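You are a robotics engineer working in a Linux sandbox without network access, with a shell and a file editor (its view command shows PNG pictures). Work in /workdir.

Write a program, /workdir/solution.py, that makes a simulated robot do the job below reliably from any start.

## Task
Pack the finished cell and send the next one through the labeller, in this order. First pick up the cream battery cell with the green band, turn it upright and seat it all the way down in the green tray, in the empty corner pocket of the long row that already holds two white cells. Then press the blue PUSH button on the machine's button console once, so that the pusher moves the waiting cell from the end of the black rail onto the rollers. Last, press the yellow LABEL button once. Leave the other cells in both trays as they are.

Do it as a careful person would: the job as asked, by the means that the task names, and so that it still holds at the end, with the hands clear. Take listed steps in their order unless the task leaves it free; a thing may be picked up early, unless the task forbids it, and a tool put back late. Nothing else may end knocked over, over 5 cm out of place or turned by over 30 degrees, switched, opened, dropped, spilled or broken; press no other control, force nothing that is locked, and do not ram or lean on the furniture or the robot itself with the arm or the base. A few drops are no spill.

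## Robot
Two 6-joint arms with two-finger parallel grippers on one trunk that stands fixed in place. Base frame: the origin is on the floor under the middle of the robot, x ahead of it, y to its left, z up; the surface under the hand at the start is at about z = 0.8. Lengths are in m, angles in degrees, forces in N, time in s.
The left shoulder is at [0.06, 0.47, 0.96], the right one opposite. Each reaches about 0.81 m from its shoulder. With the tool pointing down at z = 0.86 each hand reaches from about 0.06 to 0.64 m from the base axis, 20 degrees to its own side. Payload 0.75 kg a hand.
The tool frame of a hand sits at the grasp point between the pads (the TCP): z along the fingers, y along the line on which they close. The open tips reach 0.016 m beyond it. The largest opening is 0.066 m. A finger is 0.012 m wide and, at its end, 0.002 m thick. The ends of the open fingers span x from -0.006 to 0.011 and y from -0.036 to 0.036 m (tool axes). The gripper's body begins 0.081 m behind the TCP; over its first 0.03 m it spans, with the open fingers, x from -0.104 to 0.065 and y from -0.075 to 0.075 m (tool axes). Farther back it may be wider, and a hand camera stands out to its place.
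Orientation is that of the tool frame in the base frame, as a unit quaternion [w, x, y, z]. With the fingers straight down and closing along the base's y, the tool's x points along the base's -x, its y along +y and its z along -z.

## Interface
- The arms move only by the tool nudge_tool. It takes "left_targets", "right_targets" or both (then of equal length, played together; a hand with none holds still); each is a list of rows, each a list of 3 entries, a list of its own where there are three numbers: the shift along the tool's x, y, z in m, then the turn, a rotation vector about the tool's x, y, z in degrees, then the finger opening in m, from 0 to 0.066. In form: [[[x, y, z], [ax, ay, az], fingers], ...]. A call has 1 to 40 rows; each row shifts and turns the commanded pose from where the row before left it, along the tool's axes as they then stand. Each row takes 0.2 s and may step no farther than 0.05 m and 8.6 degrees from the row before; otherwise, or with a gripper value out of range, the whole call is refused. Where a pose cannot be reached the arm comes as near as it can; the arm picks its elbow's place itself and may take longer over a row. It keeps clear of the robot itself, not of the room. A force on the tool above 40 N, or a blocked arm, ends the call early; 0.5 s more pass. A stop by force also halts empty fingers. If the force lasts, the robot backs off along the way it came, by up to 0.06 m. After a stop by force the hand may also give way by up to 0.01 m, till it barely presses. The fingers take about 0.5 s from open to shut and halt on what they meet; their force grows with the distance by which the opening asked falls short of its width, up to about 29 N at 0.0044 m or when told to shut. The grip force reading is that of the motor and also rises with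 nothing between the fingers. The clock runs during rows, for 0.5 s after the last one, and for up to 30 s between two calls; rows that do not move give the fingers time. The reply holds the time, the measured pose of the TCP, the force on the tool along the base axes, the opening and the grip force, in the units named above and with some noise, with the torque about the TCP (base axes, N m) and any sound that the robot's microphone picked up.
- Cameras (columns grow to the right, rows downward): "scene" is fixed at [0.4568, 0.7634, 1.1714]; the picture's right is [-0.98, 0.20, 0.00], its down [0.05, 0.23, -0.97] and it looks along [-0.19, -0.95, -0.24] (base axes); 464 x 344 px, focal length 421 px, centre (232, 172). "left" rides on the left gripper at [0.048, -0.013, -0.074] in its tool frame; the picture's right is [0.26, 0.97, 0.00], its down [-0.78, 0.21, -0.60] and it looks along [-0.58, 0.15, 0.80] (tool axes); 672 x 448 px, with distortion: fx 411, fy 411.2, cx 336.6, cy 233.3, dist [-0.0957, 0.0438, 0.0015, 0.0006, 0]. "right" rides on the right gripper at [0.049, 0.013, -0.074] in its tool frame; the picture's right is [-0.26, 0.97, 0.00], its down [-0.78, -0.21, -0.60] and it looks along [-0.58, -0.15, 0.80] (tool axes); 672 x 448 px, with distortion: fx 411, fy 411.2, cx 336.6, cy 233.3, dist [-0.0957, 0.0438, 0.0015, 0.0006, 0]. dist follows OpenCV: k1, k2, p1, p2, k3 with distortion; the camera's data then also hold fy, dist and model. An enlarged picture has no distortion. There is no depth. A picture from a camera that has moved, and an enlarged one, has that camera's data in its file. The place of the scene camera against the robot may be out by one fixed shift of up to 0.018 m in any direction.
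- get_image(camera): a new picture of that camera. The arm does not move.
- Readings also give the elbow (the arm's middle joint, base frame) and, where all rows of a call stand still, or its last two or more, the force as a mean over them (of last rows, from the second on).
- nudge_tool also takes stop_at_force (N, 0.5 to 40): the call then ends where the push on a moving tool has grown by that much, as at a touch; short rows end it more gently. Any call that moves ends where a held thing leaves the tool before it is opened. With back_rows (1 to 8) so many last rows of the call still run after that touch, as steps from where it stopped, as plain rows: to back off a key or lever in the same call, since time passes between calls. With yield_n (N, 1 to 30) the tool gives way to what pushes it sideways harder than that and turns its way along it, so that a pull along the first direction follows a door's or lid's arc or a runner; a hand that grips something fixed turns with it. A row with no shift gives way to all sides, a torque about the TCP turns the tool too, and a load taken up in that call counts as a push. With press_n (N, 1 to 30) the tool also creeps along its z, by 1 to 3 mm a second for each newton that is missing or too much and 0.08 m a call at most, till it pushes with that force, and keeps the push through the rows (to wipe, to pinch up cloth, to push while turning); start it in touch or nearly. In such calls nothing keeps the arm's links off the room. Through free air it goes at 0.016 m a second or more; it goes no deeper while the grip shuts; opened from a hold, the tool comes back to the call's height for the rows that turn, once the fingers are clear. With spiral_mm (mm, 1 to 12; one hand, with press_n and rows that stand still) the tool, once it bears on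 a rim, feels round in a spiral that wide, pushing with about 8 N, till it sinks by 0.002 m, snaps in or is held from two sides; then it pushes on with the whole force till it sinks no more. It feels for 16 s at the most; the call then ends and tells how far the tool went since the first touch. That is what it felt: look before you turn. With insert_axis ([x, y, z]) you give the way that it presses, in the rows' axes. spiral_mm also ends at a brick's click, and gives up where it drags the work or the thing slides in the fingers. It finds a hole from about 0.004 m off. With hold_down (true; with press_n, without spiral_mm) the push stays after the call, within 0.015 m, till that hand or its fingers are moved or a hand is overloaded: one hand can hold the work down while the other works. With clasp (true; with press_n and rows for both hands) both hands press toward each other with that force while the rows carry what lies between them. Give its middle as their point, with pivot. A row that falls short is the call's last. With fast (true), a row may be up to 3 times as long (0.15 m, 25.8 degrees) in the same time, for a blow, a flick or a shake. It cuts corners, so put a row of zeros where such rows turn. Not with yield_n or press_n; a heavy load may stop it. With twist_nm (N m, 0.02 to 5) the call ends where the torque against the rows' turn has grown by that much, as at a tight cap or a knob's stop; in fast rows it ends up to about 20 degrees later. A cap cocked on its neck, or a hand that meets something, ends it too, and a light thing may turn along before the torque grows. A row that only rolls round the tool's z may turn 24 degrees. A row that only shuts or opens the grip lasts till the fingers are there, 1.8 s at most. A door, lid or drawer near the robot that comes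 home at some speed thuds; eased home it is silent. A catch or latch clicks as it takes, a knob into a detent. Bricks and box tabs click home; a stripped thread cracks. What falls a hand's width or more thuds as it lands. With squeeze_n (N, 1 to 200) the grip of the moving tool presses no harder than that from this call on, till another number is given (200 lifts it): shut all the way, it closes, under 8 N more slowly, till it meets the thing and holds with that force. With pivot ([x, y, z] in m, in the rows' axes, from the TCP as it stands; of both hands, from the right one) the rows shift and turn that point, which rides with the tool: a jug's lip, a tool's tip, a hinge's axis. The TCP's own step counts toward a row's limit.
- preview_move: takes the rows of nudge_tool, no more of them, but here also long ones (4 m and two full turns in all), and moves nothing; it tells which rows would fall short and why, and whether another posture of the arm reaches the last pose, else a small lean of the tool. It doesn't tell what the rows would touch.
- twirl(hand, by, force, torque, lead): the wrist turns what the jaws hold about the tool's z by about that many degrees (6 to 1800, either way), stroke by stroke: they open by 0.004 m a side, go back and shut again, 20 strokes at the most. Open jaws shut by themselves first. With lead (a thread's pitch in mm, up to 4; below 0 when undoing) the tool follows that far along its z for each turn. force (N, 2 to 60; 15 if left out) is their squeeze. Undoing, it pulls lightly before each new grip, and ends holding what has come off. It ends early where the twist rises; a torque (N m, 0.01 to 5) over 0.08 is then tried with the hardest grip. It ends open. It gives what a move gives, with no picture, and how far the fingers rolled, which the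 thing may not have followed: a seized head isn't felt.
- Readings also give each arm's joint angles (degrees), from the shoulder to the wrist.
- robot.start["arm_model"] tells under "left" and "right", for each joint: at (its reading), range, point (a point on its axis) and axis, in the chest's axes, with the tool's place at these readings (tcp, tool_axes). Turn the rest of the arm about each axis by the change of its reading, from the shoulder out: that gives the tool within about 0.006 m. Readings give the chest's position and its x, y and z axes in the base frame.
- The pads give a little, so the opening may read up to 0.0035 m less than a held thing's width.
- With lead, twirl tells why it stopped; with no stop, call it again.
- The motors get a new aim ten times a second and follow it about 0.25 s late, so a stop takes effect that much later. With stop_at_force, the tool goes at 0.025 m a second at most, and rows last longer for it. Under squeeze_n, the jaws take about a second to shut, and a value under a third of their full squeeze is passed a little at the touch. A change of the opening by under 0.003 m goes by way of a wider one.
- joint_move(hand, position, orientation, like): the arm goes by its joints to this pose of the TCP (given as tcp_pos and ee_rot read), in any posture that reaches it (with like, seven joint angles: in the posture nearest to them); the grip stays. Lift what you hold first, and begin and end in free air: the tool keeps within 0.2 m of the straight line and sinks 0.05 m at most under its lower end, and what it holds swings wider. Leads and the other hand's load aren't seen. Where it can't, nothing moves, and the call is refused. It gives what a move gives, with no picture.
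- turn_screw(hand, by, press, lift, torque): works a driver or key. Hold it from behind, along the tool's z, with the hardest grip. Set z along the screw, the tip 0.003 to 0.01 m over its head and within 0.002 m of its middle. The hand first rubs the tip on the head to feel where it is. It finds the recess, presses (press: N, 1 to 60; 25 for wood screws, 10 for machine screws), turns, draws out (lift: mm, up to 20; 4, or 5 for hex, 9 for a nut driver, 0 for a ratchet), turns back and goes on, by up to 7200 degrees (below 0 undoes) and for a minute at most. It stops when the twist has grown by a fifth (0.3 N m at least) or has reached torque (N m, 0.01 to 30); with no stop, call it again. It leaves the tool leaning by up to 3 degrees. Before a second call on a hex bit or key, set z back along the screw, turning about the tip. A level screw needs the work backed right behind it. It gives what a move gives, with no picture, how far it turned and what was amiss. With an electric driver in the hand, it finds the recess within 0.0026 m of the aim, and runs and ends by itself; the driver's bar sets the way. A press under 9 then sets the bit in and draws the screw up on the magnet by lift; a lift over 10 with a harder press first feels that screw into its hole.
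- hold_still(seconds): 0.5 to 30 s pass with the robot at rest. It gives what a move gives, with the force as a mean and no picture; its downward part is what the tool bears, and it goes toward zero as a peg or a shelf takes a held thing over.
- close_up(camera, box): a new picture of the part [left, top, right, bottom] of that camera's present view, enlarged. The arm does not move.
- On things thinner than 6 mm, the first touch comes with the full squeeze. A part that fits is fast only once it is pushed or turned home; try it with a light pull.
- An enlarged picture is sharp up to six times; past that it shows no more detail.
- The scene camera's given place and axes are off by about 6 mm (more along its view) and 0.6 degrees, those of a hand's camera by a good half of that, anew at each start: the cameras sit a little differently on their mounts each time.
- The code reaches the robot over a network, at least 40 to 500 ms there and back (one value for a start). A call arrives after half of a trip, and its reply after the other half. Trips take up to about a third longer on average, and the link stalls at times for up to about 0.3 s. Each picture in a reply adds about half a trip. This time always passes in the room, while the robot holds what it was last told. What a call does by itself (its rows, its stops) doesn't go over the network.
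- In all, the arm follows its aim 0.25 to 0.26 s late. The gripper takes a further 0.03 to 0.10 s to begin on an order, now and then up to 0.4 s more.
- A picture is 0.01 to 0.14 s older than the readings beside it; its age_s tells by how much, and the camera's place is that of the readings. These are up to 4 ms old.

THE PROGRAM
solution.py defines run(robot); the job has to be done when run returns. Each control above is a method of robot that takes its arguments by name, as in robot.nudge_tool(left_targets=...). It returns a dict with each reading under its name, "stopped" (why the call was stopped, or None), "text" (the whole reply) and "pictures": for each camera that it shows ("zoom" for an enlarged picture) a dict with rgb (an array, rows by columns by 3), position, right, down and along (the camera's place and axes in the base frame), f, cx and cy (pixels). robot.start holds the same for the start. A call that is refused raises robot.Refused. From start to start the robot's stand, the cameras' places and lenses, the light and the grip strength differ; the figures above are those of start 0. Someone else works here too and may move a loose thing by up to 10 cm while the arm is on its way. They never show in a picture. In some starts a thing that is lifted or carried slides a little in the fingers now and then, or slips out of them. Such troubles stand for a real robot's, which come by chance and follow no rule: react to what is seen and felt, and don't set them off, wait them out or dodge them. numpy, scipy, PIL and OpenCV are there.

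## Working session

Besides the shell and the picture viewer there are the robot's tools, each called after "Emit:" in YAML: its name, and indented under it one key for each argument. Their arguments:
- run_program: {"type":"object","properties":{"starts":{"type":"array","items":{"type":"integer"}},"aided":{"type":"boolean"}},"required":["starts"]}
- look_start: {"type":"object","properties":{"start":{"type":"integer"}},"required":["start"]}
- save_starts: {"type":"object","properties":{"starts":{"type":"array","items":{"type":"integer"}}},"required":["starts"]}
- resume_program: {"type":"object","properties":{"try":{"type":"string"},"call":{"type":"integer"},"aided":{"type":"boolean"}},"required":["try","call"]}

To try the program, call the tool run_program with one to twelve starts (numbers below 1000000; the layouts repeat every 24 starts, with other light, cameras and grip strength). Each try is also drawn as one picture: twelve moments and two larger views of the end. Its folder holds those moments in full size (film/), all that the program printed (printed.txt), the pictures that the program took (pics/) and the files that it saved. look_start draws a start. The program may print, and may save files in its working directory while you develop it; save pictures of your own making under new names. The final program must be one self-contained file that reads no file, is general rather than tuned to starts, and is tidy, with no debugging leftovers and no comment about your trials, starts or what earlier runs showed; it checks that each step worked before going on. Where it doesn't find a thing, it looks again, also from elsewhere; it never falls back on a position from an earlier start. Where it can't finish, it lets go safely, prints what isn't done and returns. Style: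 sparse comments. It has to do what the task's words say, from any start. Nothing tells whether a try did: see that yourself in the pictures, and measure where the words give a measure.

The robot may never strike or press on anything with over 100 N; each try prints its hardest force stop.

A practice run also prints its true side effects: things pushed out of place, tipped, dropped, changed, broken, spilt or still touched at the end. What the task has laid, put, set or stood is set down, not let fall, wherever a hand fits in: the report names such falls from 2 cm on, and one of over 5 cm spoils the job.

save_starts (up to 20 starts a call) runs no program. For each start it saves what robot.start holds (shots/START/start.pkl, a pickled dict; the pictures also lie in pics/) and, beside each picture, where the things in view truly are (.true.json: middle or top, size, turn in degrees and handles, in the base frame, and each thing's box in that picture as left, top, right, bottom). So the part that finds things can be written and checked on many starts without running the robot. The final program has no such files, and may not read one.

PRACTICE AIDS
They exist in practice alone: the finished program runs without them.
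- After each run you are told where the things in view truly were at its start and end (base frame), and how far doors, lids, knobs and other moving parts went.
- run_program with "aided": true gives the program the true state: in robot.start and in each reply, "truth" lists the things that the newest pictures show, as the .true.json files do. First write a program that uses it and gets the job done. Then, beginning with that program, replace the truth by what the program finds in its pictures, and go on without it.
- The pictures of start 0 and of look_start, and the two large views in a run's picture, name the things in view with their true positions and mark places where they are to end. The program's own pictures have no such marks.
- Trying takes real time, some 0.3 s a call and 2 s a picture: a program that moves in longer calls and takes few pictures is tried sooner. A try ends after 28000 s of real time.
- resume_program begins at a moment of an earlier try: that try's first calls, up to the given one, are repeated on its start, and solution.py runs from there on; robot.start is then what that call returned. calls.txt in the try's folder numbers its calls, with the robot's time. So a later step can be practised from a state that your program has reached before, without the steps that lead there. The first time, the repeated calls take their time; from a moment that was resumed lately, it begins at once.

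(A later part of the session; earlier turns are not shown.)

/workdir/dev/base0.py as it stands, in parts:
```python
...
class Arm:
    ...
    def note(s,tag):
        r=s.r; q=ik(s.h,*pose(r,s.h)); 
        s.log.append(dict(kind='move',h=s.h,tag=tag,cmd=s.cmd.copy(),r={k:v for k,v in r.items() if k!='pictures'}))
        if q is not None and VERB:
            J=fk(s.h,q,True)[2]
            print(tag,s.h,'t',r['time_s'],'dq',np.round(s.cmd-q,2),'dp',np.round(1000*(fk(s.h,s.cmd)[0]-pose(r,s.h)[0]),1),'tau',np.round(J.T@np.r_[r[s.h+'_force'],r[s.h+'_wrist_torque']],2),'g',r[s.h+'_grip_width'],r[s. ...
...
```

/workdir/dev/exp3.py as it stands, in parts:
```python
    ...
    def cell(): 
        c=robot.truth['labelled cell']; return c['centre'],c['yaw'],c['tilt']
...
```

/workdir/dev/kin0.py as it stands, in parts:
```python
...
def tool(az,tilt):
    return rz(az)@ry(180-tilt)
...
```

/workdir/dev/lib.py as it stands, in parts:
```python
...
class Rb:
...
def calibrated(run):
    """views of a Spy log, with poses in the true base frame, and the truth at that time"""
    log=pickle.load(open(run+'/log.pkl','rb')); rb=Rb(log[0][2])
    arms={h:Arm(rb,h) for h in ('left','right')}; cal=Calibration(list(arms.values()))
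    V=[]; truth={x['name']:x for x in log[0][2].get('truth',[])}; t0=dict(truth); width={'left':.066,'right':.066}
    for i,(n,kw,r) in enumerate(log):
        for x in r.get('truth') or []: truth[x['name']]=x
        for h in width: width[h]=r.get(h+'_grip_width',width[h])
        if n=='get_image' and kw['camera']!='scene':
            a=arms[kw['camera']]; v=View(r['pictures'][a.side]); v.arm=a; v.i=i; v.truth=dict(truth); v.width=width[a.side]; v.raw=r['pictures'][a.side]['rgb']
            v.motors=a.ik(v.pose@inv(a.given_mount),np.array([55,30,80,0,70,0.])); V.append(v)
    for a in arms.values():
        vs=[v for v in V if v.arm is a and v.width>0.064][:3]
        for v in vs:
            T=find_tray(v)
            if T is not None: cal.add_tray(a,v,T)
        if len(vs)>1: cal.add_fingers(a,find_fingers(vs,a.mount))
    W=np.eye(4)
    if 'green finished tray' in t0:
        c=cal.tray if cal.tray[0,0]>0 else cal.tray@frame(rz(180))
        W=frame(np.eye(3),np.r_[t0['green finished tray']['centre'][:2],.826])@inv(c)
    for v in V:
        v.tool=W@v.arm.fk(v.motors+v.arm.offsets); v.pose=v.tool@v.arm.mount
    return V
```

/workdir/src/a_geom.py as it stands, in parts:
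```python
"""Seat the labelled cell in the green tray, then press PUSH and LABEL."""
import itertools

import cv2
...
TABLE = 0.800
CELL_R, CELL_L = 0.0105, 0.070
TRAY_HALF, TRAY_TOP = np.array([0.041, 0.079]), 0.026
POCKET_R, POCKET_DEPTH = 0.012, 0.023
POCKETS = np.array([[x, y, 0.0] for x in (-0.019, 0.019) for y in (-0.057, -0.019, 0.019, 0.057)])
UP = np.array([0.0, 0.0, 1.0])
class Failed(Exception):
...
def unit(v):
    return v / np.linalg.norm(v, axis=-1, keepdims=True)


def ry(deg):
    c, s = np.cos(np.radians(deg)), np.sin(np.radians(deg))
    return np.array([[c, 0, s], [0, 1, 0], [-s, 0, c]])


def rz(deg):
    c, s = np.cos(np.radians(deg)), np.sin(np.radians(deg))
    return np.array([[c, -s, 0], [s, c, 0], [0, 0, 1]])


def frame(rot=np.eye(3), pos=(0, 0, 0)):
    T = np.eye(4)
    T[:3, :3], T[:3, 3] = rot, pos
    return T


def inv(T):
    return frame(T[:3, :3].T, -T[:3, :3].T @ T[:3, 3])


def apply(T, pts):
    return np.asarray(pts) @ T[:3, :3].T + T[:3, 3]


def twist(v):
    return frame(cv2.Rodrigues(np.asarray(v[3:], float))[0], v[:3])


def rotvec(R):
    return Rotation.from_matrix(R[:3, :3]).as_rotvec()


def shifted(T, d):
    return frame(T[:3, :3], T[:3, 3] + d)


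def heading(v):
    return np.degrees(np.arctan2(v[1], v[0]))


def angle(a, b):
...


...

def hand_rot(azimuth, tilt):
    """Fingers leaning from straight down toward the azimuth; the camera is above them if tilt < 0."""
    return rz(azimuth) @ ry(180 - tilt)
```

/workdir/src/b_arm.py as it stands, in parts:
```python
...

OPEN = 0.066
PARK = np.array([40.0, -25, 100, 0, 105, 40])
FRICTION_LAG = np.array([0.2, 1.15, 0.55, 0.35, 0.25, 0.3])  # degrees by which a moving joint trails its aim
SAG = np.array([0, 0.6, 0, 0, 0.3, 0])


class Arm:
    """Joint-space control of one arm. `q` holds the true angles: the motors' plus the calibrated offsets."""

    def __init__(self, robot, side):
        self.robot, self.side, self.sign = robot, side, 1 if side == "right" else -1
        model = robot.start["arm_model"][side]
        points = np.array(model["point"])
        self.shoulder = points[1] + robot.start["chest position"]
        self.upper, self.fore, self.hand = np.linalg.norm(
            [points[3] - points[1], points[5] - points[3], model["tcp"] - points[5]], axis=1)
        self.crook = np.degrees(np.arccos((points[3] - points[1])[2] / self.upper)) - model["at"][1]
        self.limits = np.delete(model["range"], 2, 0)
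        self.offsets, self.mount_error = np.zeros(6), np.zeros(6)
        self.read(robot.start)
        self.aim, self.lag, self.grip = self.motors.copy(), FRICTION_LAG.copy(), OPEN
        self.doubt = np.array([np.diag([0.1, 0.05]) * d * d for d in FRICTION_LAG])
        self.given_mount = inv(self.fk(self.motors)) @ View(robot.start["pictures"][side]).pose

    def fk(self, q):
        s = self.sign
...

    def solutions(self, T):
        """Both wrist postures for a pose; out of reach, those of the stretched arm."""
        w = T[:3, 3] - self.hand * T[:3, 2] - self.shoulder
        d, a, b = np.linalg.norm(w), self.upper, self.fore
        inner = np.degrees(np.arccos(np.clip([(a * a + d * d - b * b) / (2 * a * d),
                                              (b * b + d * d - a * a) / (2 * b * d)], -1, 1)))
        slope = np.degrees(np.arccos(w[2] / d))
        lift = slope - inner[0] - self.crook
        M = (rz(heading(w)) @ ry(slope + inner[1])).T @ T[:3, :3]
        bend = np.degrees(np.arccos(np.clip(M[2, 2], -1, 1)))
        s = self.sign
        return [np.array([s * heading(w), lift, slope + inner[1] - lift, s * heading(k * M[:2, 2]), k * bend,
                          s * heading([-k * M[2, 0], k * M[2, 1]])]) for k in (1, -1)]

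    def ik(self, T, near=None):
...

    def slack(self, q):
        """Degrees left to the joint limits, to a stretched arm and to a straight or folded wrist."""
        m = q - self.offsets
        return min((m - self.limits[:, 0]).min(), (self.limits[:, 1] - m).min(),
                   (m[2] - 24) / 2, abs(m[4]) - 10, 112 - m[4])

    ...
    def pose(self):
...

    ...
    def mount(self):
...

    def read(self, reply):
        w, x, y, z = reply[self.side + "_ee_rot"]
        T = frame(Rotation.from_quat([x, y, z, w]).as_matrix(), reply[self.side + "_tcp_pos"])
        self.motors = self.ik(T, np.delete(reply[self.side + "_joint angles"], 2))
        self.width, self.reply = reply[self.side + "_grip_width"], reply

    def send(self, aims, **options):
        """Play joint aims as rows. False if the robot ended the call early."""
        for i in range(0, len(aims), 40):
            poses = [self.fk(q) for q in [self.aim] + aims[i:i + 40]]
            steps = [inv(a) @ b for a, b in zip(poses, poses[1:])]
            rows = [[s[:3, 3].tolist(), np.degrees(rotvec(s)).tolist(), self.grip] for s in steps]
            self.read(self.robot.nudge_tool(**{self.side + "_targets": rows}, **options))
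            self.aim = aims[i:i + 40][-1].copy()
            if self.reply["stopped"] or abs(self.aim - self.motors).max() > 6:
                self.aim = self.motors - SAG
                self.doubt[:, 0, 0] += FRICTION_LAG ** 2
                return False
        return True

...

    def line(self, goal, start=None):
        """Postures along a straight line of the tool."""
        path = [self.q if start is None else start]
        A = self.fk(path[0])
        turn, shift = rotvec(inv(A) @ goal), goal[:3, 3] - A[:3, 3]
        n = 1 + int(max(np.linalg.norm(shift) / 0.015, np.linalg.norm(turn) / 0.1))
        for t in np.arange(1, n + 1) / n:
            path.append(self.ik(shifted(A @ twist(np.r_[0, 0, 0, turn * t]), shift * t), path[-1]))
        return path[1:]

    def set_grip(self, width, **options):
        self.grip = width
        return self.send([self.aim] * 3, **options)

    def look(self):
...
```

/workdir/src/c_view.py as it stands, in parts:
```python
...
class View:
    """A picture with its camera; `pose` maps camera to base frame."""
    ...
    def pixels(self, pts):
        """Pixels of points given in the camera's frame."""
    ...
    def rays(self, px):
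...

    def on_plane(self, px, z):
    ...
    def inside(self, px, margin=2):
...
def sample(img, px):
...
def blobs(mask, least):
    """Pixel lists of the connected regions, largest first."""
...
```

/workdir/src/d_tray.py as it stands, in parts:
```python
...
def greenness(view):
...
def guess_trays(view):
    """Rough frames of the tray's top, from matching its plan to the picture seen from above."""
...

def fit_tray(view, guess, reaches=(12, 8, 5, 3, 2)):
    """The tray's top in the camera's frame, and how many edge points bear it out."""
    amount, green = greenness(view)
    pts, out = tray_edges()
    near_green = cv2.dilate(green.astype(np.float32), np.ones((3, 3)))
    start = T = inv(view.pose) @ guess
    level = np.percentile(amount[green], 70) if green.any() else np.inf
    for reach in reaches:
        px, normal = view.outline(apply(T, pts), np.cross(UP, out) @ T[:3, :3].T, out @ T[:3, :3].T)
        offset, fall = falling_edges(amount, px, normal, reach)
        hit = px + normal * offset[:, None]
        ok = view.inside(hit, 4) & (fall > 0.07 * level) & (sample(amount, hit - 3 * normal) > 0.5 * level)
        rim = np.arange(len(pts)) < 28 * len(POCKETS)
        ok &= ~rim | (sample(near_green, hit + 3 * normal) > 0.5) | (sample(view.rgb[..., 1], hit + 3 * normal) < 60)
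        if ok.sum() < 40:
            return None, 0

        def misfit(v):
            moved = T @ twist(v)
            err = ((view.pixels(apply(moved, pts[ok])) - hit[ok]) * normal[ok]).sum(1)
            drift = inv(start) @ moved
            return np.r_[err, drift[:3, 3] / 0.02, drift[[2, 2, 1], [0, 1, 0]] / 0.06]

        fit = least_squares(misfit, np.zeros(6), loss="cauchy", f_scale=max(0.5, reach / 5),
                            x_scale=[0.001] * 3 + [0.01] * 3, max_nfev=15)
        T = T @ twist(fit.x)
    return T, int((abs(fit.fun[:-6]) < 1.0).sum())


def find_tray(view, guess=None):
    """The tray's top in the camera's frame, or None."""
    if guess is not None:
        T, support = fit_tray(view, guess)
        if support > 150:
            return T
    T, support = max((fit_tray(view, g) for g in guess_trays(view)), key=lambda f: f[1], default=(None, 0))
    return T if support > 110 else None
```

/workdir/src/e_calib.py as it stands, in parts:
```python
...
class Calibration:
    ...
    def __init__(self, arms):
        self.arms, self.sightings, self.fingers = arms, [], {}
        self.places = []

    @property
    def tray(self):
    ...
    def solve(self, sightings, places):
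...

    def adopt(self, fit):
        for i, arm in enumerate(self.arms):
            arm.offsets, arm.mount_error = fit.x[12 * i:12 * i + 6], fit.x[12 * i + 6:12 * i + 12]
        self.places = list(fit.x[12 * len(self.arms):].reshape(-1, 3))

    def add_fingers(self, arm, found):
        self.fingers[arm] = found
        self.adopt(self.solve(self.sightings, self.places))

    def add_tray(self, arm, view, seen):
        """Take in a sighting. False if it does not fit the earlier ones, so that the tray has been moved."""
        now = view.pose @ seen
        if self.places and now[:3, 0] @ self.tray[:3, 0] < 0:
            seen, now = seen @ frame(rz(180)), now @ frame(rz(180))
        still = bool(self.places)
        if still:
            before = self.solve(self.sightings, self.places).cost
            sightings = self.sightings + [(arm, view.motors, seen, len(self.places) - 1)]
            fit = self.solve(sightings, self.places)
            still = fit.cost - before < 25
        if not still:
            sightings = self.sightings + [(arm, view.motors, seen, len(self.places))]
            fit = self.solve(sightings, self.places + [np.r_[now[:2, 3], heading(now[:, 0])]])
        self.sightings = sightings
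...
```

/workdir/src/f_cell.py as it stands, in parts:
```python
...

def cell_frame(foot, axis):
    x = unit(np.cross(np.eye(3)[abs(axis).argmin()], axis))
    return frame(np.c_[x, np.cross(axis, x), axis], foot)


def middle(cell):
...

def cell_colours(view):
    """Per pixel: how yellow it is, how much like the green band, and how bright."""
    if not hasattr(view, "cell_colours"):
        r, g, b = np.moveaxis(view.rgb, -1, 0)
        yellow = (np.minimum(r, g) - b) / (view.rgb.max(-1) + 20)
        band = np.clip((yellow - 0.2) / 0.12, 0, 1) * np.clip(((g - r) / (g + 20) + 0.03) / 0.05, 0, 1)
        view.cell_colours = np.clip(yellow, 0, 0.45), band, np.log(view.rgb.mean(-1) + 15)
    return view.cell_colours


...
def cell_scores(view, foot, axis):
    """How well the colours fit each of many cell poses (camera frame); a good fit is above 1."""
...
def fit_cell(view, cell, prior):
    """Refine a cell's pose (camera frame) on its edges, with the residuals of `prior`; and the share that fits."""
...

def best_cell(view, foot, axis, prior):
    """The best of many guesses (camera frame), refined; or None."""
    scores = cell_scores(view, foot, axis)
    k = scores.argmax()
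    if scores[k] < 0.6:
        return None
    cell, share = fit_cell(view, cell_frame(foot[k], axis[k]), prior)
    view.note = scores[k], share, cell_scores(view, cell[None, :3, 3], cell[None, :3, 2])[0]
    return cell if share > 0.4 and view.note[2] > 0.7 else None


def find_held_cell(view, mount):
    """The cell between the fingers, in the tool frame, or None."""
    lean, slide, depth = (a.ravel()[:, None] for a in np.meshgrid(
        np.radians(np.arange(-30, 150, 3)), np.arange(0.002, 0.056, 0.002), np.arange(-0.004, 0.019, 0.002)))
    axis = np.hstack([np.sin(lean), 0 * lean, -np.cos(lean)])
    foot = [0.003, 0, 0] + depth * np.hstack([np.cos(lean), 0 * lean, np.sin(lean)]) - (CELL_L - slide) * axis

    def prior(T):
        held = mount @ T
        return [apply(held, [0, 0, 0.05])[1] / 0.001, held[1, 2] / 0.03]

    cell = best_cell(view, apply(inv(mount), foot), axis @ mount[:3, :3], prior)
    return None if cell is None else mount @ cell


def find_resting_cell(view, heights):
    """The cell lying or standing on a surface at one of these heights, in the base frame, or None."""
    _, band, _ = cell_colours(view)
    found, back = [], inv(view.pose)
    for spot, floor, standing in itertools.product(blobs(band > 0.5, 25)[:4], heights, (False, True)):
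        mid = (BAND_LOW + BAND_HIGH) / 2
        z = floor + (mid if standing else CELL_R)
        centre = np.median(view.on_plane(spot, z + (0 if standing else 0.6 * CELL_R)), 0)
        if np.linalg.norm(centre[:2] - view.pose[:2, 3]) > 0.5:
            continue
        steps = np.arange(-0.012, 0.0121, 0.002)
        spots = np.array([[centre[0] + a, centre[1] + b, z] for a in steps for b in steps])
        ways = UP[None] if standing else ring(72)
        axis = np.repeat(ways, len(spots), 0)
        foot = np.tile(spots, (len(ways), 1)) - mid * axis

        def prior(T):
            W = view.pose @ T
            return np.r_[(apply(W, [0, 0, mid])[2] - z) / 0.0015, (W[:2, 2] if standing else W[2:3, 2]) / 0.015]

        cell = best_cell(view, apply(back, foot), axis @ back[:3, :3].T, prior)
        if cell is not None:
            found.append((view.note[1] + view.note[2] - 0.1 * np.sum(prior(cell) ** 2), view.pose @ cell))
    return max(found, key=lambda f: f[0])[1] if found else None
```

```bash
cd /workdir && cp -r src /tmp/src_v0 && python3 - <<'EOF'
s=open('src/b_arm.py').read()
a=s.index('OPEN = 0.066'); b=s.index('class Arm:')
s=s[:a]+'''OPEN = 0.066
PARK = np.array([40.0, -25, 100, 0, 105, 40])


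class Stopped(Exception):
    pass


'''+s[b:]
s=s.replace('''        self.crook = np.degrees(np.arccos((points[3] - points[1])[2] / self.upper)) - model["at"][1]
''','''        upper = rz(-self.sign * model["at"][0]) @ (points[3] - points[1])
        self.crook = np.degrees(np.arctan2(upper[0], upper[2])) - model["at"][1]
''')
s=s.replace('''        self.aim, self.lag, self.grip = self.motors.copy(), FRICTION_LAG.copy(), OPEN
        self.doubt = np.array([np.diag([0.1, 0.05]) * d * d for d in FRICTION_LAG])
''','''        self.aim, self.trim, self.grip = self.motors.copy(), np.zeros((2, 6)), OPEN
''')
a=s.index('    def send(self'); b=s.index('    def line(self')
s=s[:a]+'''    def send(self, aims):
        """Play joint aims as rows."""
        rows, reached = [], []
        for a, b in zip([self.aim] + aims, aims):
            n = 1 + int(row_size(self.fk(a), self.fk(b)) / 0.8)
            for p, q in itertools.pairwise(np.linspace(a, b, n + 1)):
                step = inv(self.fk(p)) @ self.fk(q)
                rows.append([step[:3, 3].tolist(), np.degrees(rotvec(step)).tolist(), self.grip])
                reached.append(q)
        for i in range(0, len(rows), 40):
            self.read(self.robot.nudge_tool(**{self.side + "_targets": rows[i:i + 40]}))
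            self.aim = reached[i:i + 40][-1]
            if self.reply["stopped"] or abs(self.aim - self.motors).max() > 7:
                self.aim, self.trim = self.motors.copy(), np.zeros((2, 6))
                raise Stopped(self.reply["stopped"] or f"the {self.side} arm did not get there")

    def lead(self, q, way):
        """Degrees by which the aims must run ahead of joints that turn this way, against friction and weight."""
        reach = self.upper * ry(q[1] + self.crook)[0, 2] + self.fore * ry(q[1] + q[2])[0, 2]
        forth = np.array([0.12, 1.2 - 1.3 * reach, 0.4, 0.15, 0.15, 0.15])
        back = np.array([-0.12, 0.9 - 5.0 * reach, -0.45, -0.25, -0.25, -0.15])
        return np.where(way > 0, forth + self.trim[0], back + self.trim[1])

    def follow(self, path, speed=0.4, free=True):
        """Ease through true joint postures. In free air, learn from where the joints come to rest."""
        fine = refined([self.q] + list(path), 1.0) - self.offsets
        poses = [self.fk(q) for q in fine]
        size = np.cumsum([0] + [row_size(a, b) + 1e-6 for a, b in itertools.pairwise(poses)])
        n = 2 + int(1.2 * size[-1] / speed + min(3 * np.sqrt(size[-1] / speed), 5))
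        t = np.arange(n) + 0.5
        t = np.cumsum(np.sin(np.minimum(np.minimum(t, n - t) / 7, 1) * np.pi / 2))
        rows = np.array([np.interp(t / t[-1] * size[-1], size, fine[:, j]) for j in range(6)]).T
        aims, way, turned = [], np.zeros(6), fine[0]
        for i, q in enumerate(rows):
            ahead = rows[min(i + 1, n - 1)] - turned
            way = np.where(abs(ahead) > 0.03, np.sign(ahead), way)
            turned = np.where((q - turned) * way > 0, q, turned)
            aims.append(np.where(way == 0, self.aim, q + self.lead(q, way)))
        self.send(aims)
        if free:
            gain = 0.9 if size[-1] < 0.3 else 0.5
            self.trim += gain * np.clip(fine[-1] - self.motors, -0.6, 0.6) * [way > 0, way < 0]
            self.trim = np.clip(self.trim, -1.5, 1.5)

    def nudge(self, shift, point=(0, 0, 0), **how):
        """Shift a point of the tool a little, with the three big joints alone."""
        q = self.q
        goal = apply(self.pose, point) + shift
        for _ in range(3):
            here = apply(self.fk(q), point)
            J = np.array([apply(self.fk(q + d), point) - here for d in np.eye(6)[:3]]).T
            q = q + np.r_[np.linalg.solve(J, goal - here), 0, 0, 0]
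        self.follow([q], **how)

    def settle(self, goal, point=(0, 0, 0), within=0.001):
        for _ in range(8):
            miss = goal - apply(self.pose, point)
            if np.linalg.norm(miss * [1, 1, 0.5]) < within:
                break
            self.nudge(miss, point, speed=0.15)

'''+s[b:]
s=s.replace('''    def set_grip(self, width, **options):
        self.grip = width
        return self.send([self.aim] * 3, **options)
''','''    def set_grip(self, width):
        self.grip = width
        self.send([self.aim] * 4)
''')
s=s.replace('''class Arm:
''','''def row_size(A, B):
    """The step between two poses, as a share of the longest row."""
    turn = np.degrees(np.arccos(min((np.trace(A[:3, :3].T @ B[:3, :3]) - 1) / 2, 1)))
    return max(np.linalg.norm(B[:3, 3] - A[:3, 3]) / 0.05, turn / 8.6)


def refined(path, step):
    parts = [np.linspace(a, b, 2 + int(abs(b - a).max() / step))[:-1] for a, b in itertools.pairwise(path)]
    return np.vstack(parts + [path[-1]])


class Arm:
''')
open('src/b_arm.py','w').write(s)
EOF
python3 --version
cat > src/g_console.py <<'EOF'


# ---------------------------------------------------------------- the button console
# Its frame lies on top of the blue button, with x toward the display and the yellow button at -y.

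BUTTON_TOP, BUTTON_PITCH, BUTTON_TRAVEL = 0.061, 0.040, 0.003


def find_buttons(view):
    """The middles of the blue and the yellow button's tops, or None. The green one must follow in the row."""
    r, g, b = np.moveaxis(view.rgb, -1, 0)
    masks = ((b > 1.5 * r + 15) & (b > 1.15 * g + 5),
             (r > 1.7 * b + 25) & (g > 1.3 * b + 15) & (r > 0.97 * g) & (g > 0.55 * r),
             (g > 1.5 * r + 15) & (g > 1.2 * b + 5))
    spots = []
    for mask in masks:
        spots.append([])
        for blob in blobs(mask, 30):
            pts = view.on_plane(blob, TABLE + BUTTON_TOP - 0.002)
            outline = cv2.convexHull(pts[:, :2].astype(np.float32))
            centre, sides, _ = cv2.minAreaRect(outline)
            if view.inside(blob).all() and 0.013 < min(sides) < 0.024 and max(sides) < 0.032:
                spots[-1].append(np.r_[centre, TABLE + BUTTON_TOP])
    rows = [(abs(np.linalg.norm(yellow - blue) - BUTTON_PITCH) + np.linalg.norm(green + blue - 2 * yellow), blue, yellow)
            for blue, yellow, green in itertools.product(*spots)]
    misfit, blue, yellow = min(rows, key=lambda row: row[0], default=(1, None, None))
    return (blue, yellow) if misfit < 0.01 else None
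EOF
cat > dev/t_btn.py <<'EOF'
exec(open('/workdir/dev/lib.py').read())
for run in sys.argv[1:]:
    for v in calibrated(run):
        f=find_buttons(v)
        if f is not None: print(run,v.i,v.arm.side,(f[0]-v.truth['blue push button']['centre'])*1000,(f[1]-v.truth['yellow label button']['centre'])*1000)
EOF
python3 dev/t_btn.py runs/008_start8 runs/008_start9; python3 - <<'EOF'
exec(open('/workdir/dev/lib.py').read())
for k in (0,1,5):
    st=pickle.load(open(f'/workdir/shots/{k}/start.pkl','rb'))
    for h in ('left','right'):
        a=Arm(Rb(st),h); print(a.crook,a.upper,a.fore,a.hand,a.motors,np.delete(st[h+'_joint angles'],2))
print(a.limits)
EOF
```

```text
Python 3.13.15
runs/008_start8 3 left [ 1.11 -0.59  4.  ] [ 1.26 -0.77  4.  ]
runs/008_start8 11 right [1.19 0.48 4.  ] [-0.25 -0.18  4.  ]
runs/008_start9 3 left [0.79 0.11 4.  ] [ 0.59 -0.24  4.  ]
11.232594100888637 0.3058203721140892 0.29997263208499536 0.19981684113207276 [ 59.56   8.77  68.61  -0.05 103.39  59.44] [ 59.6   8.7  68.7   0.  103.3  59.5]
11.22326127951717 0.30588295147000266 0.29994869561309984 0.19971204270148557 [ 60.02  13.97  66.58   0.17 100.07  59.94] [ 60.1  13.9  66.7   0.2 100.   59.9]
11.222388833730646 0.3058967309403616 0.2999740155413465 0.1997084374782398 [59.74  9.1  73.32 -0.03 98.09 59.73] [59.7  9.1 73.3  0.  98.1 59.7]
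11.227695444320787 0.30589990192871913 0.29995763034135337 0.1997098144809113 [50.13  7.05 76.05 -0.03 97.47 50.01] [50.1  7.  76.1  0.1 97.5 50. ]
11.241546347599858 0.305850731566887 0.2999650813011408 0.19972055477591685 [ 61.03  24.37  46.74   0.07 109.72  60.94] [ 61.   24.3  46.9   0.  109.6  60.9]
11.222626655764534 0.30580402221030384 0.30000029999984995 0.19980740727010096 [39.63  3.92 79.95  0.03 96.7  39.51] [39.6  3.9 80.   0.  96.6 39.5]
[[-175.  175.]
 [-104.   70.]
 [   2.  178.]
 [-175.  175.]
 [-105.  126.]
 [-175.  175.]]
```

```bash
cd /workdir && python3 - <<'EOF'
s=open('src/b_arm.py').read()
a=s.index('    def solutions(self'); b=s.index('    def slack(self')
s=s[:a]+'''    def ik(self, T):
        """The posture for a pose, elbow up and wrist bent forward; out of reach, that of the stretched arm."""
        w = T[:3, 3] - self.hand * T[:3, 2] - self.shoulder
        d, a, b = np.linalg.norm(w), self.upper, self.fore
        inner = np.degrees(np.arccos(np.clip([(a * a + d * d - b * b) / (2 * a * d),
                                              (b * b + d * d - a * a) / (2 * b * d)], -1, 1)))
        slope = np.degrees(np.arccos(w[2] / d))
        lift = slope - inner[0] - self.crook
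        M = (rz(heading(w)) @ ry(slope + inner[1])).T @ T[:3, :3]
        s = self.sign
        return np.array([s * heading(w), lift, slope + inner[1] - lift, s * heading(M[:2, 2]), angle(M[:, 2], UP),
                         s * heading([-M[2, 0], M[2, 1]])])

'''+s[b:]
s=s.replace("(m[2] - 24) / 2, abs(m[4]) - 10, 112 - m[4])","(m[2] - 24) / 2, m[4] - 10, 114 - m[4])")
s=s.replace('''        T = frame(Rotation.from_quat([x, y, z, w]).as_matrix(), reply[self.side + "_tcp_pos"])
        self.motors = self.ik(T, np.delete(reply[self.side + "_joint angles"], 2))
''','''        self.motors = self.ik(frame(Rotation.from_quat([x, y, z, w]).as_matrix(), reply[self.side + "_tcp_pos"]))
''')
a=s.index('    def line(self')
s=s[:a]+'''    def line(self, goal, **how):
        """Move the tool along a straight line."""
        start = self.pose
        turn, shift = rotvec(inv(start) @ goal), goal[:3, 3] - start[:3, 3]
        shares = np.linspace(0, 1, 2 + int(3 * row_size(start, goal)))[1:]
        path = [self.ik(shifted(start @ twist(np.r_[0, 0, 0, turn * t]), shift * t)) for t in shares]
        if min(map(self.slack, path)) < min(self.slack(self.q), 0) - 3:
            raise Stopped(f"the {self.side} arm cannot reach that far")
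        self.follow(path, **how)

    def set_grip(self, width):
        self.grip = width
        self.send([self.aim] * 4)

    def look(self):
        """A picture from the hand camera, with the calibrated pose."""
        view = View(self.robot.get_image(camera=self.side)["pictures"][self.side])
        view.motors = self.motors = self.ik(view.pose @ inv(self.given_mount))
        return self.placed(view)

    def placed(self, view):
        view.pose = self.fk(view.motors + self.offsets) @ self.mount
        return view
'''
open('src/b_arm.py','w').write(s)
s=open('dev/lib.py').read()
s=s.replace("a.ik(v.pose@inv(a.given_mount),np.array([55,30,80,0,70,0.]))","a.ik(v.pose@inv(a.given_mount))")
open('dev/lib.py','w').write(s)

s=open('src/e_calib.py').read()
a=s.index('    def adopt(self')
s=s[:a]+'''    def adopt(self, fit):
        for i, arm in enumerate(self.arms):
            arm.offsets, arm.mount_error = fit.x[12 * i:12 * i + 6], fit.x[12 * i + 6:12 * i + 12]
        self.places, self.cost = list(fit.x[12 * len(self.arms):].reshape(-1, 3)), fit.cost

    def add_fingers(self, arm, found):
        self.fingers[arm] = found
        self.adopt(self.solve(self.sightings, self.places))

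    def add_tray(self, arm, view, seen):
        """Take in a sighting; one that does not fit the last place of the tray gives it a new place."""
        now = view.pose @ seen
        if self.places and now[:3, 0] @ self.tray[:3, 0] < 0:
            seen, now = seen @ frame(rz(180)), now @ frame(rz(180))
        sightings = self.sightings + [(arm, view.motors, seen, len(self.places) - 1)]
        fit = self.solve(sightings, self.places) if self.places else None
        if fit is None or fit.cost > self.cost + 25:
            sightings[-1] = (arm, view.motors, seen, len(self.places))
            fit = self.solve(sightings, self.places + [np.r_[now[:2, 3], heading(now[:, 0])]])
        self.sightings = sightings
        self.adopt(fit)
        return seen
'''
s=s.replace('''        self.places = []
''','''        self.places, self.cost = [], 0.0
''')
open('src/e_calib.py','w').write(s)
EOF
cat > src/h_room.py <<'EOF'


# ---------------------------------------------------------------- keeping clear

def lattice(low, high, step=0.02):
    return np.array(list(itertools.product(*(np.linspace(a, b, 2 + int((b - a) / step)) for a, b in zip(low, high)))))


HAND_BODY = np.vstack([lattice((-0.03, -0.075, -0.111), (0.03, 0.075, -0.081)),
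                       lattice((0.03, -0.035, -0.115), (0.065, 0.035, -0.078)),
                       lattice((-0.105, -0.023, -0.14), (-0.03, 0.023, -0.094))])
LINK_RADIUS = 0.04


@functools.cache
def finger_points(width):
    return np.array([(x, side * y, 0.016 - back) for back in np.linspace(0, 0.096, 9) for side in (-1, 1)
                     for x in (max(-0.0016 - 0.35 * back, -0.022), min(0.0083 + 0.2 * back, 0.022))
                     for y in (width / 2, width / 2 + 0.003 + 0.42 * back)])


class Room:
    """Boxes that stand for what the arms have to keep clear of."""

    def __init__(self, tray, filled, console):
        self.boxes = []
        self.add(np.eye(4), (-1, -1, 0), (0.19, 1, TABLE + 0.035))
        self.add(np.eye(4), (-0.08, -0.08, 0), (0.08, 0.08, 2))
        if tray is None or console is None:
            self.add(np.eye(4), (0, -1, 0), (1, 1, TABLE + 0.09))
            self.add(np.eye(4), (0.48, -1, 0), (1, 1, TABLE + 0.28))
            return
        self.add(tray, (*-TRAY_HALF, -1), (*TRAY_HALF, 0))
        for pocket in POCKETS[filled]:
            self.add(tray, pocket - [CELL_R, CELL_R, 1], pocket + [CELL_R, CELL_R, CELL_L - POCKET_DEPTH])
        for low, high in CONSOLE_AND_MACHINE:
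            self.add(console, low, high)

    def add(self, place, low, high):
        self.boxes.append((inv(place), (np.add(low, high)) / 2, np.subtract(high, low) / 2))

    def distance(self, pts):
        back, centre, half = (np.array(part) for part in zip(*self.boxes))
        beyond = abs(pts @ back[:, :3, :3].transpose(0, 2, 1) + (back[:, :3, 3] - centre)[:, None]) - half[:, None]
        return (np.linalg.norm(np.maximum(beyond, 0), axis=-1) + np.minimum(beyond.max(-1), 0)).min(0)

    def cell_clearance(self, cell):
        return self.distance(apply(cell, np.linspace(0.005, CELL_L - 0.005, 5)[:, None] * UP)).min() - CELL_R

    def clearance(self, arm, q, width, held=None):
        """The least distance of the hand, the forearm and a held cell from anything. Fingers may go near the table."""
        T = arm.fk(q)
        wrist = T[:3, 3] - arm.hand * T[:3, 2]
        elbow = wrist - arm.fore * rz(arm.sign * q[0]) @ ry(q[1] + q[2])[:, 2]
        links = np.vstack([np.linspace(apply(T, [0, 0, -0.13]), wrist, 3), np.linspace(wrist, elbow, 8)])
        fingers, body = apply(T, finger_points(width)), apply(T, HAND_BODY)
        gaps = [self.distance(np.vstack([fingers, body])).min(), self.distance(links).min() - LINK_RADIUS,
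                fingers[:, 2].min() - TABLE + 0.015, body[:, 2].min() - TABLE, links[:, 2].min() - TABLE - LINK_RADIUS]
        if held is not None:
            gaps += [self.cell_clearance(T @ held), lowest(T @ held) - TABLE]
        return min(gaps)

    def comfort(self, arm, poses, width):
        """Above 0 if the arm can take these poses; 1 with ample room, in its joints and around it."""
        postures = [arm.ik(T) for T in poses]
        slack = min(map(arm.slack, postures)) / 10
        return min(slack, 1, *((self.clearance(arm, q, width) - 0.005) / 0.015 for q in postures if slack > 0))

    def raised(self, arm, poses, margin, width, held=None):
        """Postures for a path, raised no more than it takes to keep the margin; None if that is out of reach."""
        lifts = []
        for T in poses:
            lift = 0.0
            while (gap := self.clearance(arm, arm.ik(shifted(T, lift * UP)), width, held)) < margin:
                lift += max(margin - gap, 0.004)
                if lift > 0.2:
                    return None
            lifts.append(lift)
        lifts = ndimage.uniform_filter1d(ndimage.maximum_filter1d(lifts, 5), 3)
        path = [arm.ik(shifted(T, lift * UP)) for T, lift in zip(poses, lifts)]
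        ends = [arm.ik(poses[0]), arm.ik(poses[-1])]
        smooth = abs(np.diff(path, axis=0)).max() < 40
        return path + ends[1:] if smooth and min(map(arm.slack, path)) > min(0, *map(arm.slack, ends)) - 2 else None

    def route(self, arm, start, goal, width):
        """Postures that lead an empty hand to the goal, or None."""
        poses = [arm.fk(q) for q in np.linspace(start, goal, 6 + int(abs(goal - start).max() / 5))]
        return self.raised(arm, poses, 0.03, width) or self.raised(arm, poses, 0.015, width)

    def carry(self, arm, start, goal, held):
        """Postures that take a held cell low over the table, turning it early where the arm's reach allows."""
        first, last, grip = arm.ik(start), arm.ik(goal), middle(held)
        a, b = apply(start, grip), apply(goal, grip)
        t = np.linspace(0, 1, 12 + int(abs(last - first).max() / 5))
        for early in (0.4, 0.2, 0, -0.2, -0.4):
            turn, move = (np.clip((t - max(e, 0)) / (1 - abs(e)), 0, 1) for e in (-early, early))
            turns = [arm.fk(first + (last - first) * k)[:3, :3] for k in turn]
            poses = [frame(R, a + (b - a) * k - R @ grip) for R, k in zip(turns, move)]
            if path := self.raised(arm, poses, 0.013, 2 * CELL_R, held):
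                return path
        return None
EOF
python3 - <<'EOF'
import re
s=open('/workdir/src/a_geom.py').read()
s=s.replace("import itertools\n","import functools\nimport itertools\n")
open('/workdir/src/a_geom.py','w').write(s)
s=open('/workdir/src/f_cell.py').read()
s=s.replace('''def cell_colours(view):''','''def lowest(cell):
    return cell[2, 3] + min(CELL_L * cell[2, 2], 0) - CELL_R * np.linalg.norm(cell[:2, 2])


def cell_colours(view):''')
open('/workdir/src/f_cell.py','w').write(s)
s=open('/workdir/src/g_console.py').read()
s=s.replace('''0.061, 0.040, 0.003
''','''0.061, 0.040, 0.003
CONSOLE_AND_MACHINE = [((-0.038, -0.21, -1), (0.085, 0.07, -0.008)),  # the console
                       ((-0.02, -0.2, -1), (0.085, -0.145, 0.027)),  # its emergency stop and main switch
                       ((-0.022, 0.095, -1), (0.085, 0.27, 0.014)),  # the infeed tray
                       ((-0.04, 0.27, -1), (1, 1, 0.05)),  # the bench beyond that
                       ((-0.032, -0.33, -1), (0.2, -0.232, 0.22)),  # the near post with its beam
                       ((-0.04, -1, -1), (1, -0.33, 0.05)),  # the bench beyond that
                       ((0.13, -1, -1), (1, 1, 0.26))]  # the machine
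''')
open('/workdir/src/g_console.py','w').write(s)
EOF
python3 - <<'EOF'
import json,glob
names={}
for f in glob.glob('/workdir/shots/0/pics/*.true.json')+glob.glob('/workdir/shots/3/pics/*.true.json')+glob.glob('/workdir/shots/6/pics/*.true.json'):
    d=json.load(open(f))
    for x in (d if isinstance(d,list) else d.get('things',d)):
        names[(x['name'],tuple(x.get('centre',x.get('top'))))]=x.get('size')
for k in sorted(names): print(k,names[k])
EOF
```

```text
('black reset button', (0.517, -0.089, 0.857)) None
('blue push button', (0.517, 0.031, 0.857)) None
('blue returned cell', (0.557, 0.191, 0.838)) [0.021, 0.021, 0.07]
('green cycle button', (0.517, -0.049, 0.857)) None
('green finished tray', (0.39, 0.01, 0.813)) [0.082, 0.158, 0.026]
('green finished tray pocket two', (0.371, 0.067, 0.803)) [0.024, 0.024]
('labelled cell', (0.38, 0.195, 0.811)) [0.021, 0.021, 0.07]
('new cell', (0.519, 0.153, 0.838)) [0.021, 0.021, 0.07]
('new cell', (0.519, 0.191, 0.838)) [0.021, 0.021, 0.07]
('new cell', (0.519, 0.229, 0.838)) [0.021, 0.021, 0.07]
('new cell', (0.519, 0.267, 0.838)) [0.021, 0.021, 0.07]
('red emergency stop', (0.517, -0.142, 0.877)) None
('red main switch', (0.571, -0.142, 0.862)) None
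('stock cell', (0.371, -0.047, 0.838)) [0.021, 0.021, 0.07]
('stock cell', (0.371, -0.009, 0.838)) [0.021, 0.021, 0.07]
('stock cell', (0.409, -0.047, 0.838)) [0.021, 0.021, 0.07]
('white feed button', (0.517, 0.071, 0.857)) None
('yellow label button', (0.517, -0.009, 0.857)) None
```

```bash
cd /workdir && python3 - <<'EOF'
s=open('src/h_room.py').read()
a=s.index('def lattice'); b=s.index('HAND_BODY =')
s=s[:a]+s[b:]
open('src/h_room.py','w').write(s)
s=open('src/a_geom.py').read()
s=s.replace('''def hand_rot(''','''def lattice(low, high, step=0.02):
    counts = 1 + np.ceil(np.subtract(high, low) / step).astype(int)
    return np.array(list(itertools.product(*map(np.linspace, low, high, counts))))


def hand_rot(''')
open('src/a_geom.py','w').write(s)

s=open('src/d_tray.py').read()
s=s.replace('''def fit_tray(view, guess, reaches=(12, 8, 5, 3, 2)):
    """The tray's top in the camera's frame, and how many edge points bear it out."""''','''def fit_tray(view, guess, doubt):
    """The tray's top in the camera's frame, and how many edge points bear it out. `doubt` is that of its level."""''')
s=s.replace("for reach in reaches:","for reach in (14, 8, 5, 3, 2):")
s=s.replace("np.r_[err, drift[:3, 3] / 0.02, drift[[2, 2, 1], [0, 1, 0]] / 0.06]","np.r_[err, drift[:3, 3] / [0.02, 0.02, doubt / 3], drift[[2, 2, 1], [0, 1, 0]] / [doubt, doubt, 0.06]]")
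a=s.index('def find_tray(')
s=s[:a]+'''def behind_cells(eye, pts, radius):
    """Which points of the tray's top a cell in each pocket would hide."""
    ray = ((eye - pts) * (CELL_L - POCKET_DEPTH) / eye[2])[:, None, :2]
    to = (POCKETS - pts[:, None])[..., :2]
    along = np.clip((to * ray).sum(-1) / (ray * ray + 1e-12).sum(-1), 0, 1)
    return np.linalg.norm(to - along[..., None] * ray, axis=-1) < radius


def stray_green(view, seen, filled):
    """The share of green at the tray that this place of it does not account for."""
    back, stray, total = inv(seen), 0, 0
    for blob in blobs(cv2.erode(greenness(view)[1].astype(np.uint8), np.ones((3, 3))), 100):
        ray = view.rays(blob[::7]) @ back[:3, :3].T
        ray /= np.maximum(-ray[:, 2:], 1e-3)
        pts = back[:3, 3] + ray * (back[2, 3] + np.linspace(0, TRAY_TOP, 9))[:, None, None]
        fits = (abs(pts[..., :2]) < TRAY_HALF + 0.002).all(-1).any(0)
        if fits.any():
            fits &= ~behind_cells(back[:3, 3], pts[0], CELL_R - 0.002)[:, filled].any(1)
            stray, total = stray + (~fits).sum(), total + len(fits)
    return stray / total if total else 1.0


def find_tray(view, filled):
    """The tray's top in the camera's frame, or None."""
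    fits = [fit_tray(view, guess, 0.06) for guess in guess_trays(view)]
    for seen, support in sorted(fits, key=lambda fit: -fit[1]):
        if support > 110 and min(stray_green(view, seen @ frame(rz(a)), filled) for a in (0, 180)) < 0.03:
            return seen
    return None


def confirm_tray(view, tray, filled):
    """The tray's top in the camera's frame if it is about where expected, be it half hidden; else None."""
    seen, support = fit_tray(view, tray, 0.003)
    return seen if support > 60 and stray_green(view, seen, filled) < 0.03 else None


def filled_pockets(sightings):
    """Which pockets hold cells, from what hides the tray's top in several views."""
    pts = lattice((*(0.003 - TRAY_HALF), 0), (*(TRAY_HALF - 0.003), 0), 0.003)
    choices = np.array(list(itertools.product((False, True), repeat=len(POCKETS))))
    misfit = 0
    for view, seen in sightings:
        px = view.pixels(apply(seen, pts))
        green = sample(greenness(view)[1].astype(np.float32), px) > 0.5
        light = ~green & (sample(view.rgb.min(-1), px) > 75)
        hidden = behind_cells(inv(seen)[:3, 3], pts, CELL_R) @ choices.T
        misfit = misfit + np.where(hidden, green[:, None], light[:, None])[view.inside(px)].sum(0)
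    return choices[misfit.argmin()]


def goal_pocket(filled):
    """The empty corner pocket of the long row that holds two cells, in the tray's frame."""
    ends = [POCKETS[row + k] for row in (0, 4) for k in (0, 3) if filled[row:row + 4].sum() == 2 and not filled[row + k]]
    if len(ends) != 1:
        raise Failed("no row of the green tray shows two cells and one empty corner pocket")
    return ends[0]
'''
open('src/d_tray.py','w').write(s)

s=open('src/f_cell.py').read()
a=s.index('def best_cell('); b=s.index('def find_held_cell')
s=s[:a]+'''def best_cell(view, foot, axis, prior):
    """The best of many guesses (camera frame), refined, and its merit; None if it is no likeness."""
    scores = cell_scores(view, foot, axis)
    k = scores.argmax()
    if scores[k] < 0.6:
        return None, 0
    cell, share = fit_cell(view, cell_frame(foot[k], axis[k]), prior)
    score = cell_scores(view, cell[None, :3, 3], cell[None, :3, 2])[0]
    return (cell, share + score - 0.1 * np.sum(np.square(prior(cell)))) if share > 0.4 and score > 0.7 else (None, 0)


'''+s[b:]
s=s.replace('''    cell = best_cell(view, apply(inv(mount), foot), axis @ mount[:3, :3], prior)
    return None if cell is None else mount @ cell
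''','''    cell, _ = best_cell(view, apply(inv(mount), foot), axis @ mount[:3, :3], prior)
    return None if cell is None else cell_frame(apply(mount, cell[:3, 3]), mount[:3, :3] @ cell[:3, 2], (0, 1, 0))
''')
s=s.replace('''        cell = best_cell(view, apply(back, foot), axis @ back[:3, :3].T, prior)
        if cell is not None:
            found.append((view.note[1] + view.note[2] - 0.1 * np.sum(prior(cell) ** 2), view.pose @ cell))''','''        cell, merit = best_cell(view, apply(back, foot), axis @ back[:3, :3].T, prior)
        if cell is not None:
            found.append((merit, view.pose @ cell))''')
s=s.replace('''def cell_frame(foot, axis):
    x = unit(np.cross(np.eye(3)[abs(axis).argmin()], axis))''','''def cell_frame(foot, axis, across=None):
    x = unit(np.cross(np.eye(3)[abs(axis).argmin()] if across is None else across, axis))''')
open('src/f_cell.py','w').write(s)
s=open('dev/lib.py').read()
s=s.replace("find_tray(v)","find_tray(v,np.zeros(8,bool))").replace("if T is not None: cal.add_tray(a,v,T)","if T is not None: v.seen=cal.add_tray(a,v,T)")
s=s.replace("    return V","    calibrated.cal=cal; calibrated.W=W\n    return V")
open('dev/lib.py','w').write(s)
EOF
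cat > dev/t_inhand.py <<'EOF'
exec(open('/workdir/dev/lib.py').read())
for run in sys.argv[1:]:
    V=calibrated(run); cal=calibrated.cal
    S=[(v,v.seen) for v in V if hasattr(v,'seen')]
    filled=filled_pockets(S); print(filled*1,[(filled_pockets([s])==filled).all() for s in S],[stray_green(v,s,filled) for v,s in S])
    tray=calibrated.W@cal.tray; pk=goal_pocket(filled); print(apply(tray,pk))
    for v in V:
        c=v.truth['labelled cell']
        if v.width<0.03 and c['tilt']<10:
            held=find_held_cell(v,v.arm.mount); seen,sup=fit_tray(v,tray,0.003)
            foot=apply(v.tool,held[:3,3]); p=apply(v.pose@seen,pk)
            tp=np.array(v.truth['green finished tray pocket two']['top'])+[0,0,.023]
            print(v.i,'sup',sup,'stray %.3f'%stray_green(v,seen,filled),'seen-cal',1000*(p-apply(tray,pk)),'mid-pk',1000*(apply(v.tool,middle(held))-p),'true',1000*(c['centre']-tp),'axis',np.degrees((v.tool@held)[:2,2]),
              'shifted',[round(stray_green(v,seen@frame(pos=d),filled),2) for d in ((.038,0,0),(-.038,0,0),(0,.038,0),(0,-.038,0))])
EOF
python3 dev/t_inhand.py runs/008_start8 runs/008_start9
```

```text
[1 1 0 0 1 0 0 0] [np.True_, np.True_, np.True_, np.True_, np.True_, np.True_] [np.float64(0.0), np.float64(0.0), np.float64(0.0), np.float64(0.0), np.float64(0.0), np.float64(0.0)]
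[ 0.37 -0.03  0.83]
34 sup 88 stray 0.000 seen-cal [ 0.81 -0.19  1.84] mid-pk [-3.87  2.9  87.07] true [-4.  3. 85.] axis [ 0.1  -1.72] shifted [np.float64(0.27), np.float64(0.67), np.float64(0.3), np.float64(0.0)]
36 sup 92 stray 0.000 seen-cal [ 0.89 -0.03  2.28] mid-pk [-2.77  2.89 53.06] true [-3.  3. 51.] axis [ 0.1 -1.2] shifted [np.float64(0.19), np.float64(0.65), np.float64(0.31), np.float64(0.0)]
39 sup 94 stray 0.000 seen-cal [1.1  0.18 1.43] mid-pk [-2.2   3.38 37.65] true [-2.  3. 35.] axis [-0.13 -1.33] shifted [np.float64(0.36), np.float64(0.61), np.float64(0.31), np.float64(0.01)]
41 sup 94 stray 0.000 seen-cal [1.05 0.37 1.38] mid-pk [-1.27  3.52 37.35] true [-1.  3. 35.] axis [ 0.92 -1.52] shifted [np.float64(0.19), np.float64(0.63), np.float64(0.32), np.float64(0.01)]
[1 1 0 0 1 0 0 0] [np.True_, np.True_, np.True_, np.True_, np.True_, np.True_] [np.float64(0.0), np.float64(0.0), np.float64(0.0), np.float64(0.0), np.float64(0.0), np.float64(0.0)]
[0.37 0.02 0.83]
34 sup 118 stray 0.000 seen-cal [-0.4   0.02 -0.59] mid-pk [-0.78 -0.64 90.26] true [-1. -1. 88.] axis [-0.12 -0.04] shifted [np.float64(0.25), np.float64(0.58), np.float64(0.31), np.float64(0.0)]
36 sup 143 stray 0.000 seen-cal [-0.15  0.04 -1.1 ] mid-pk [-2.18  1.22 53.22] true [-2.  1. 51.] axis [ 0.46 -0.17] shifted [np.float64(0.24), np.float64(0.61), np.float64(0.24), np.float64(0.01)]
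39 sup 138 stray 0.000 seen-cal [-0.39 -0.24 -1.2 ] mid-pk [-2.17  0.67 39.16] true [-2.  0. 37.] axis [ 0.48 -0.29] shifted [np.float64(0.27), np.float64(0.6), np.float64(0.21), np.float64(0.02)]
41 sup 127 stray 0.000 seen-cal [-0.06 -1.05 -1.11] mid-pk [ 0.28 -0.34 28.69] true [ 0. -1. 26.] axis [0.52 0.22] shifted [np.float64(0.27), np.float64(0.59), np.float64(0.19), np.float64(0.15)]
43 sup 108 stray 0.000 seen-cal [ 0.35 -2.21 -0.97] mid-pk [-0.3  -0.09 14.18] true [ 0. -1. 12.] axis [0.87 0.3 ] shifted [np.float64(0.27), np.float64(0.57), np.float64(0.15), np.float64(0.06)]
```

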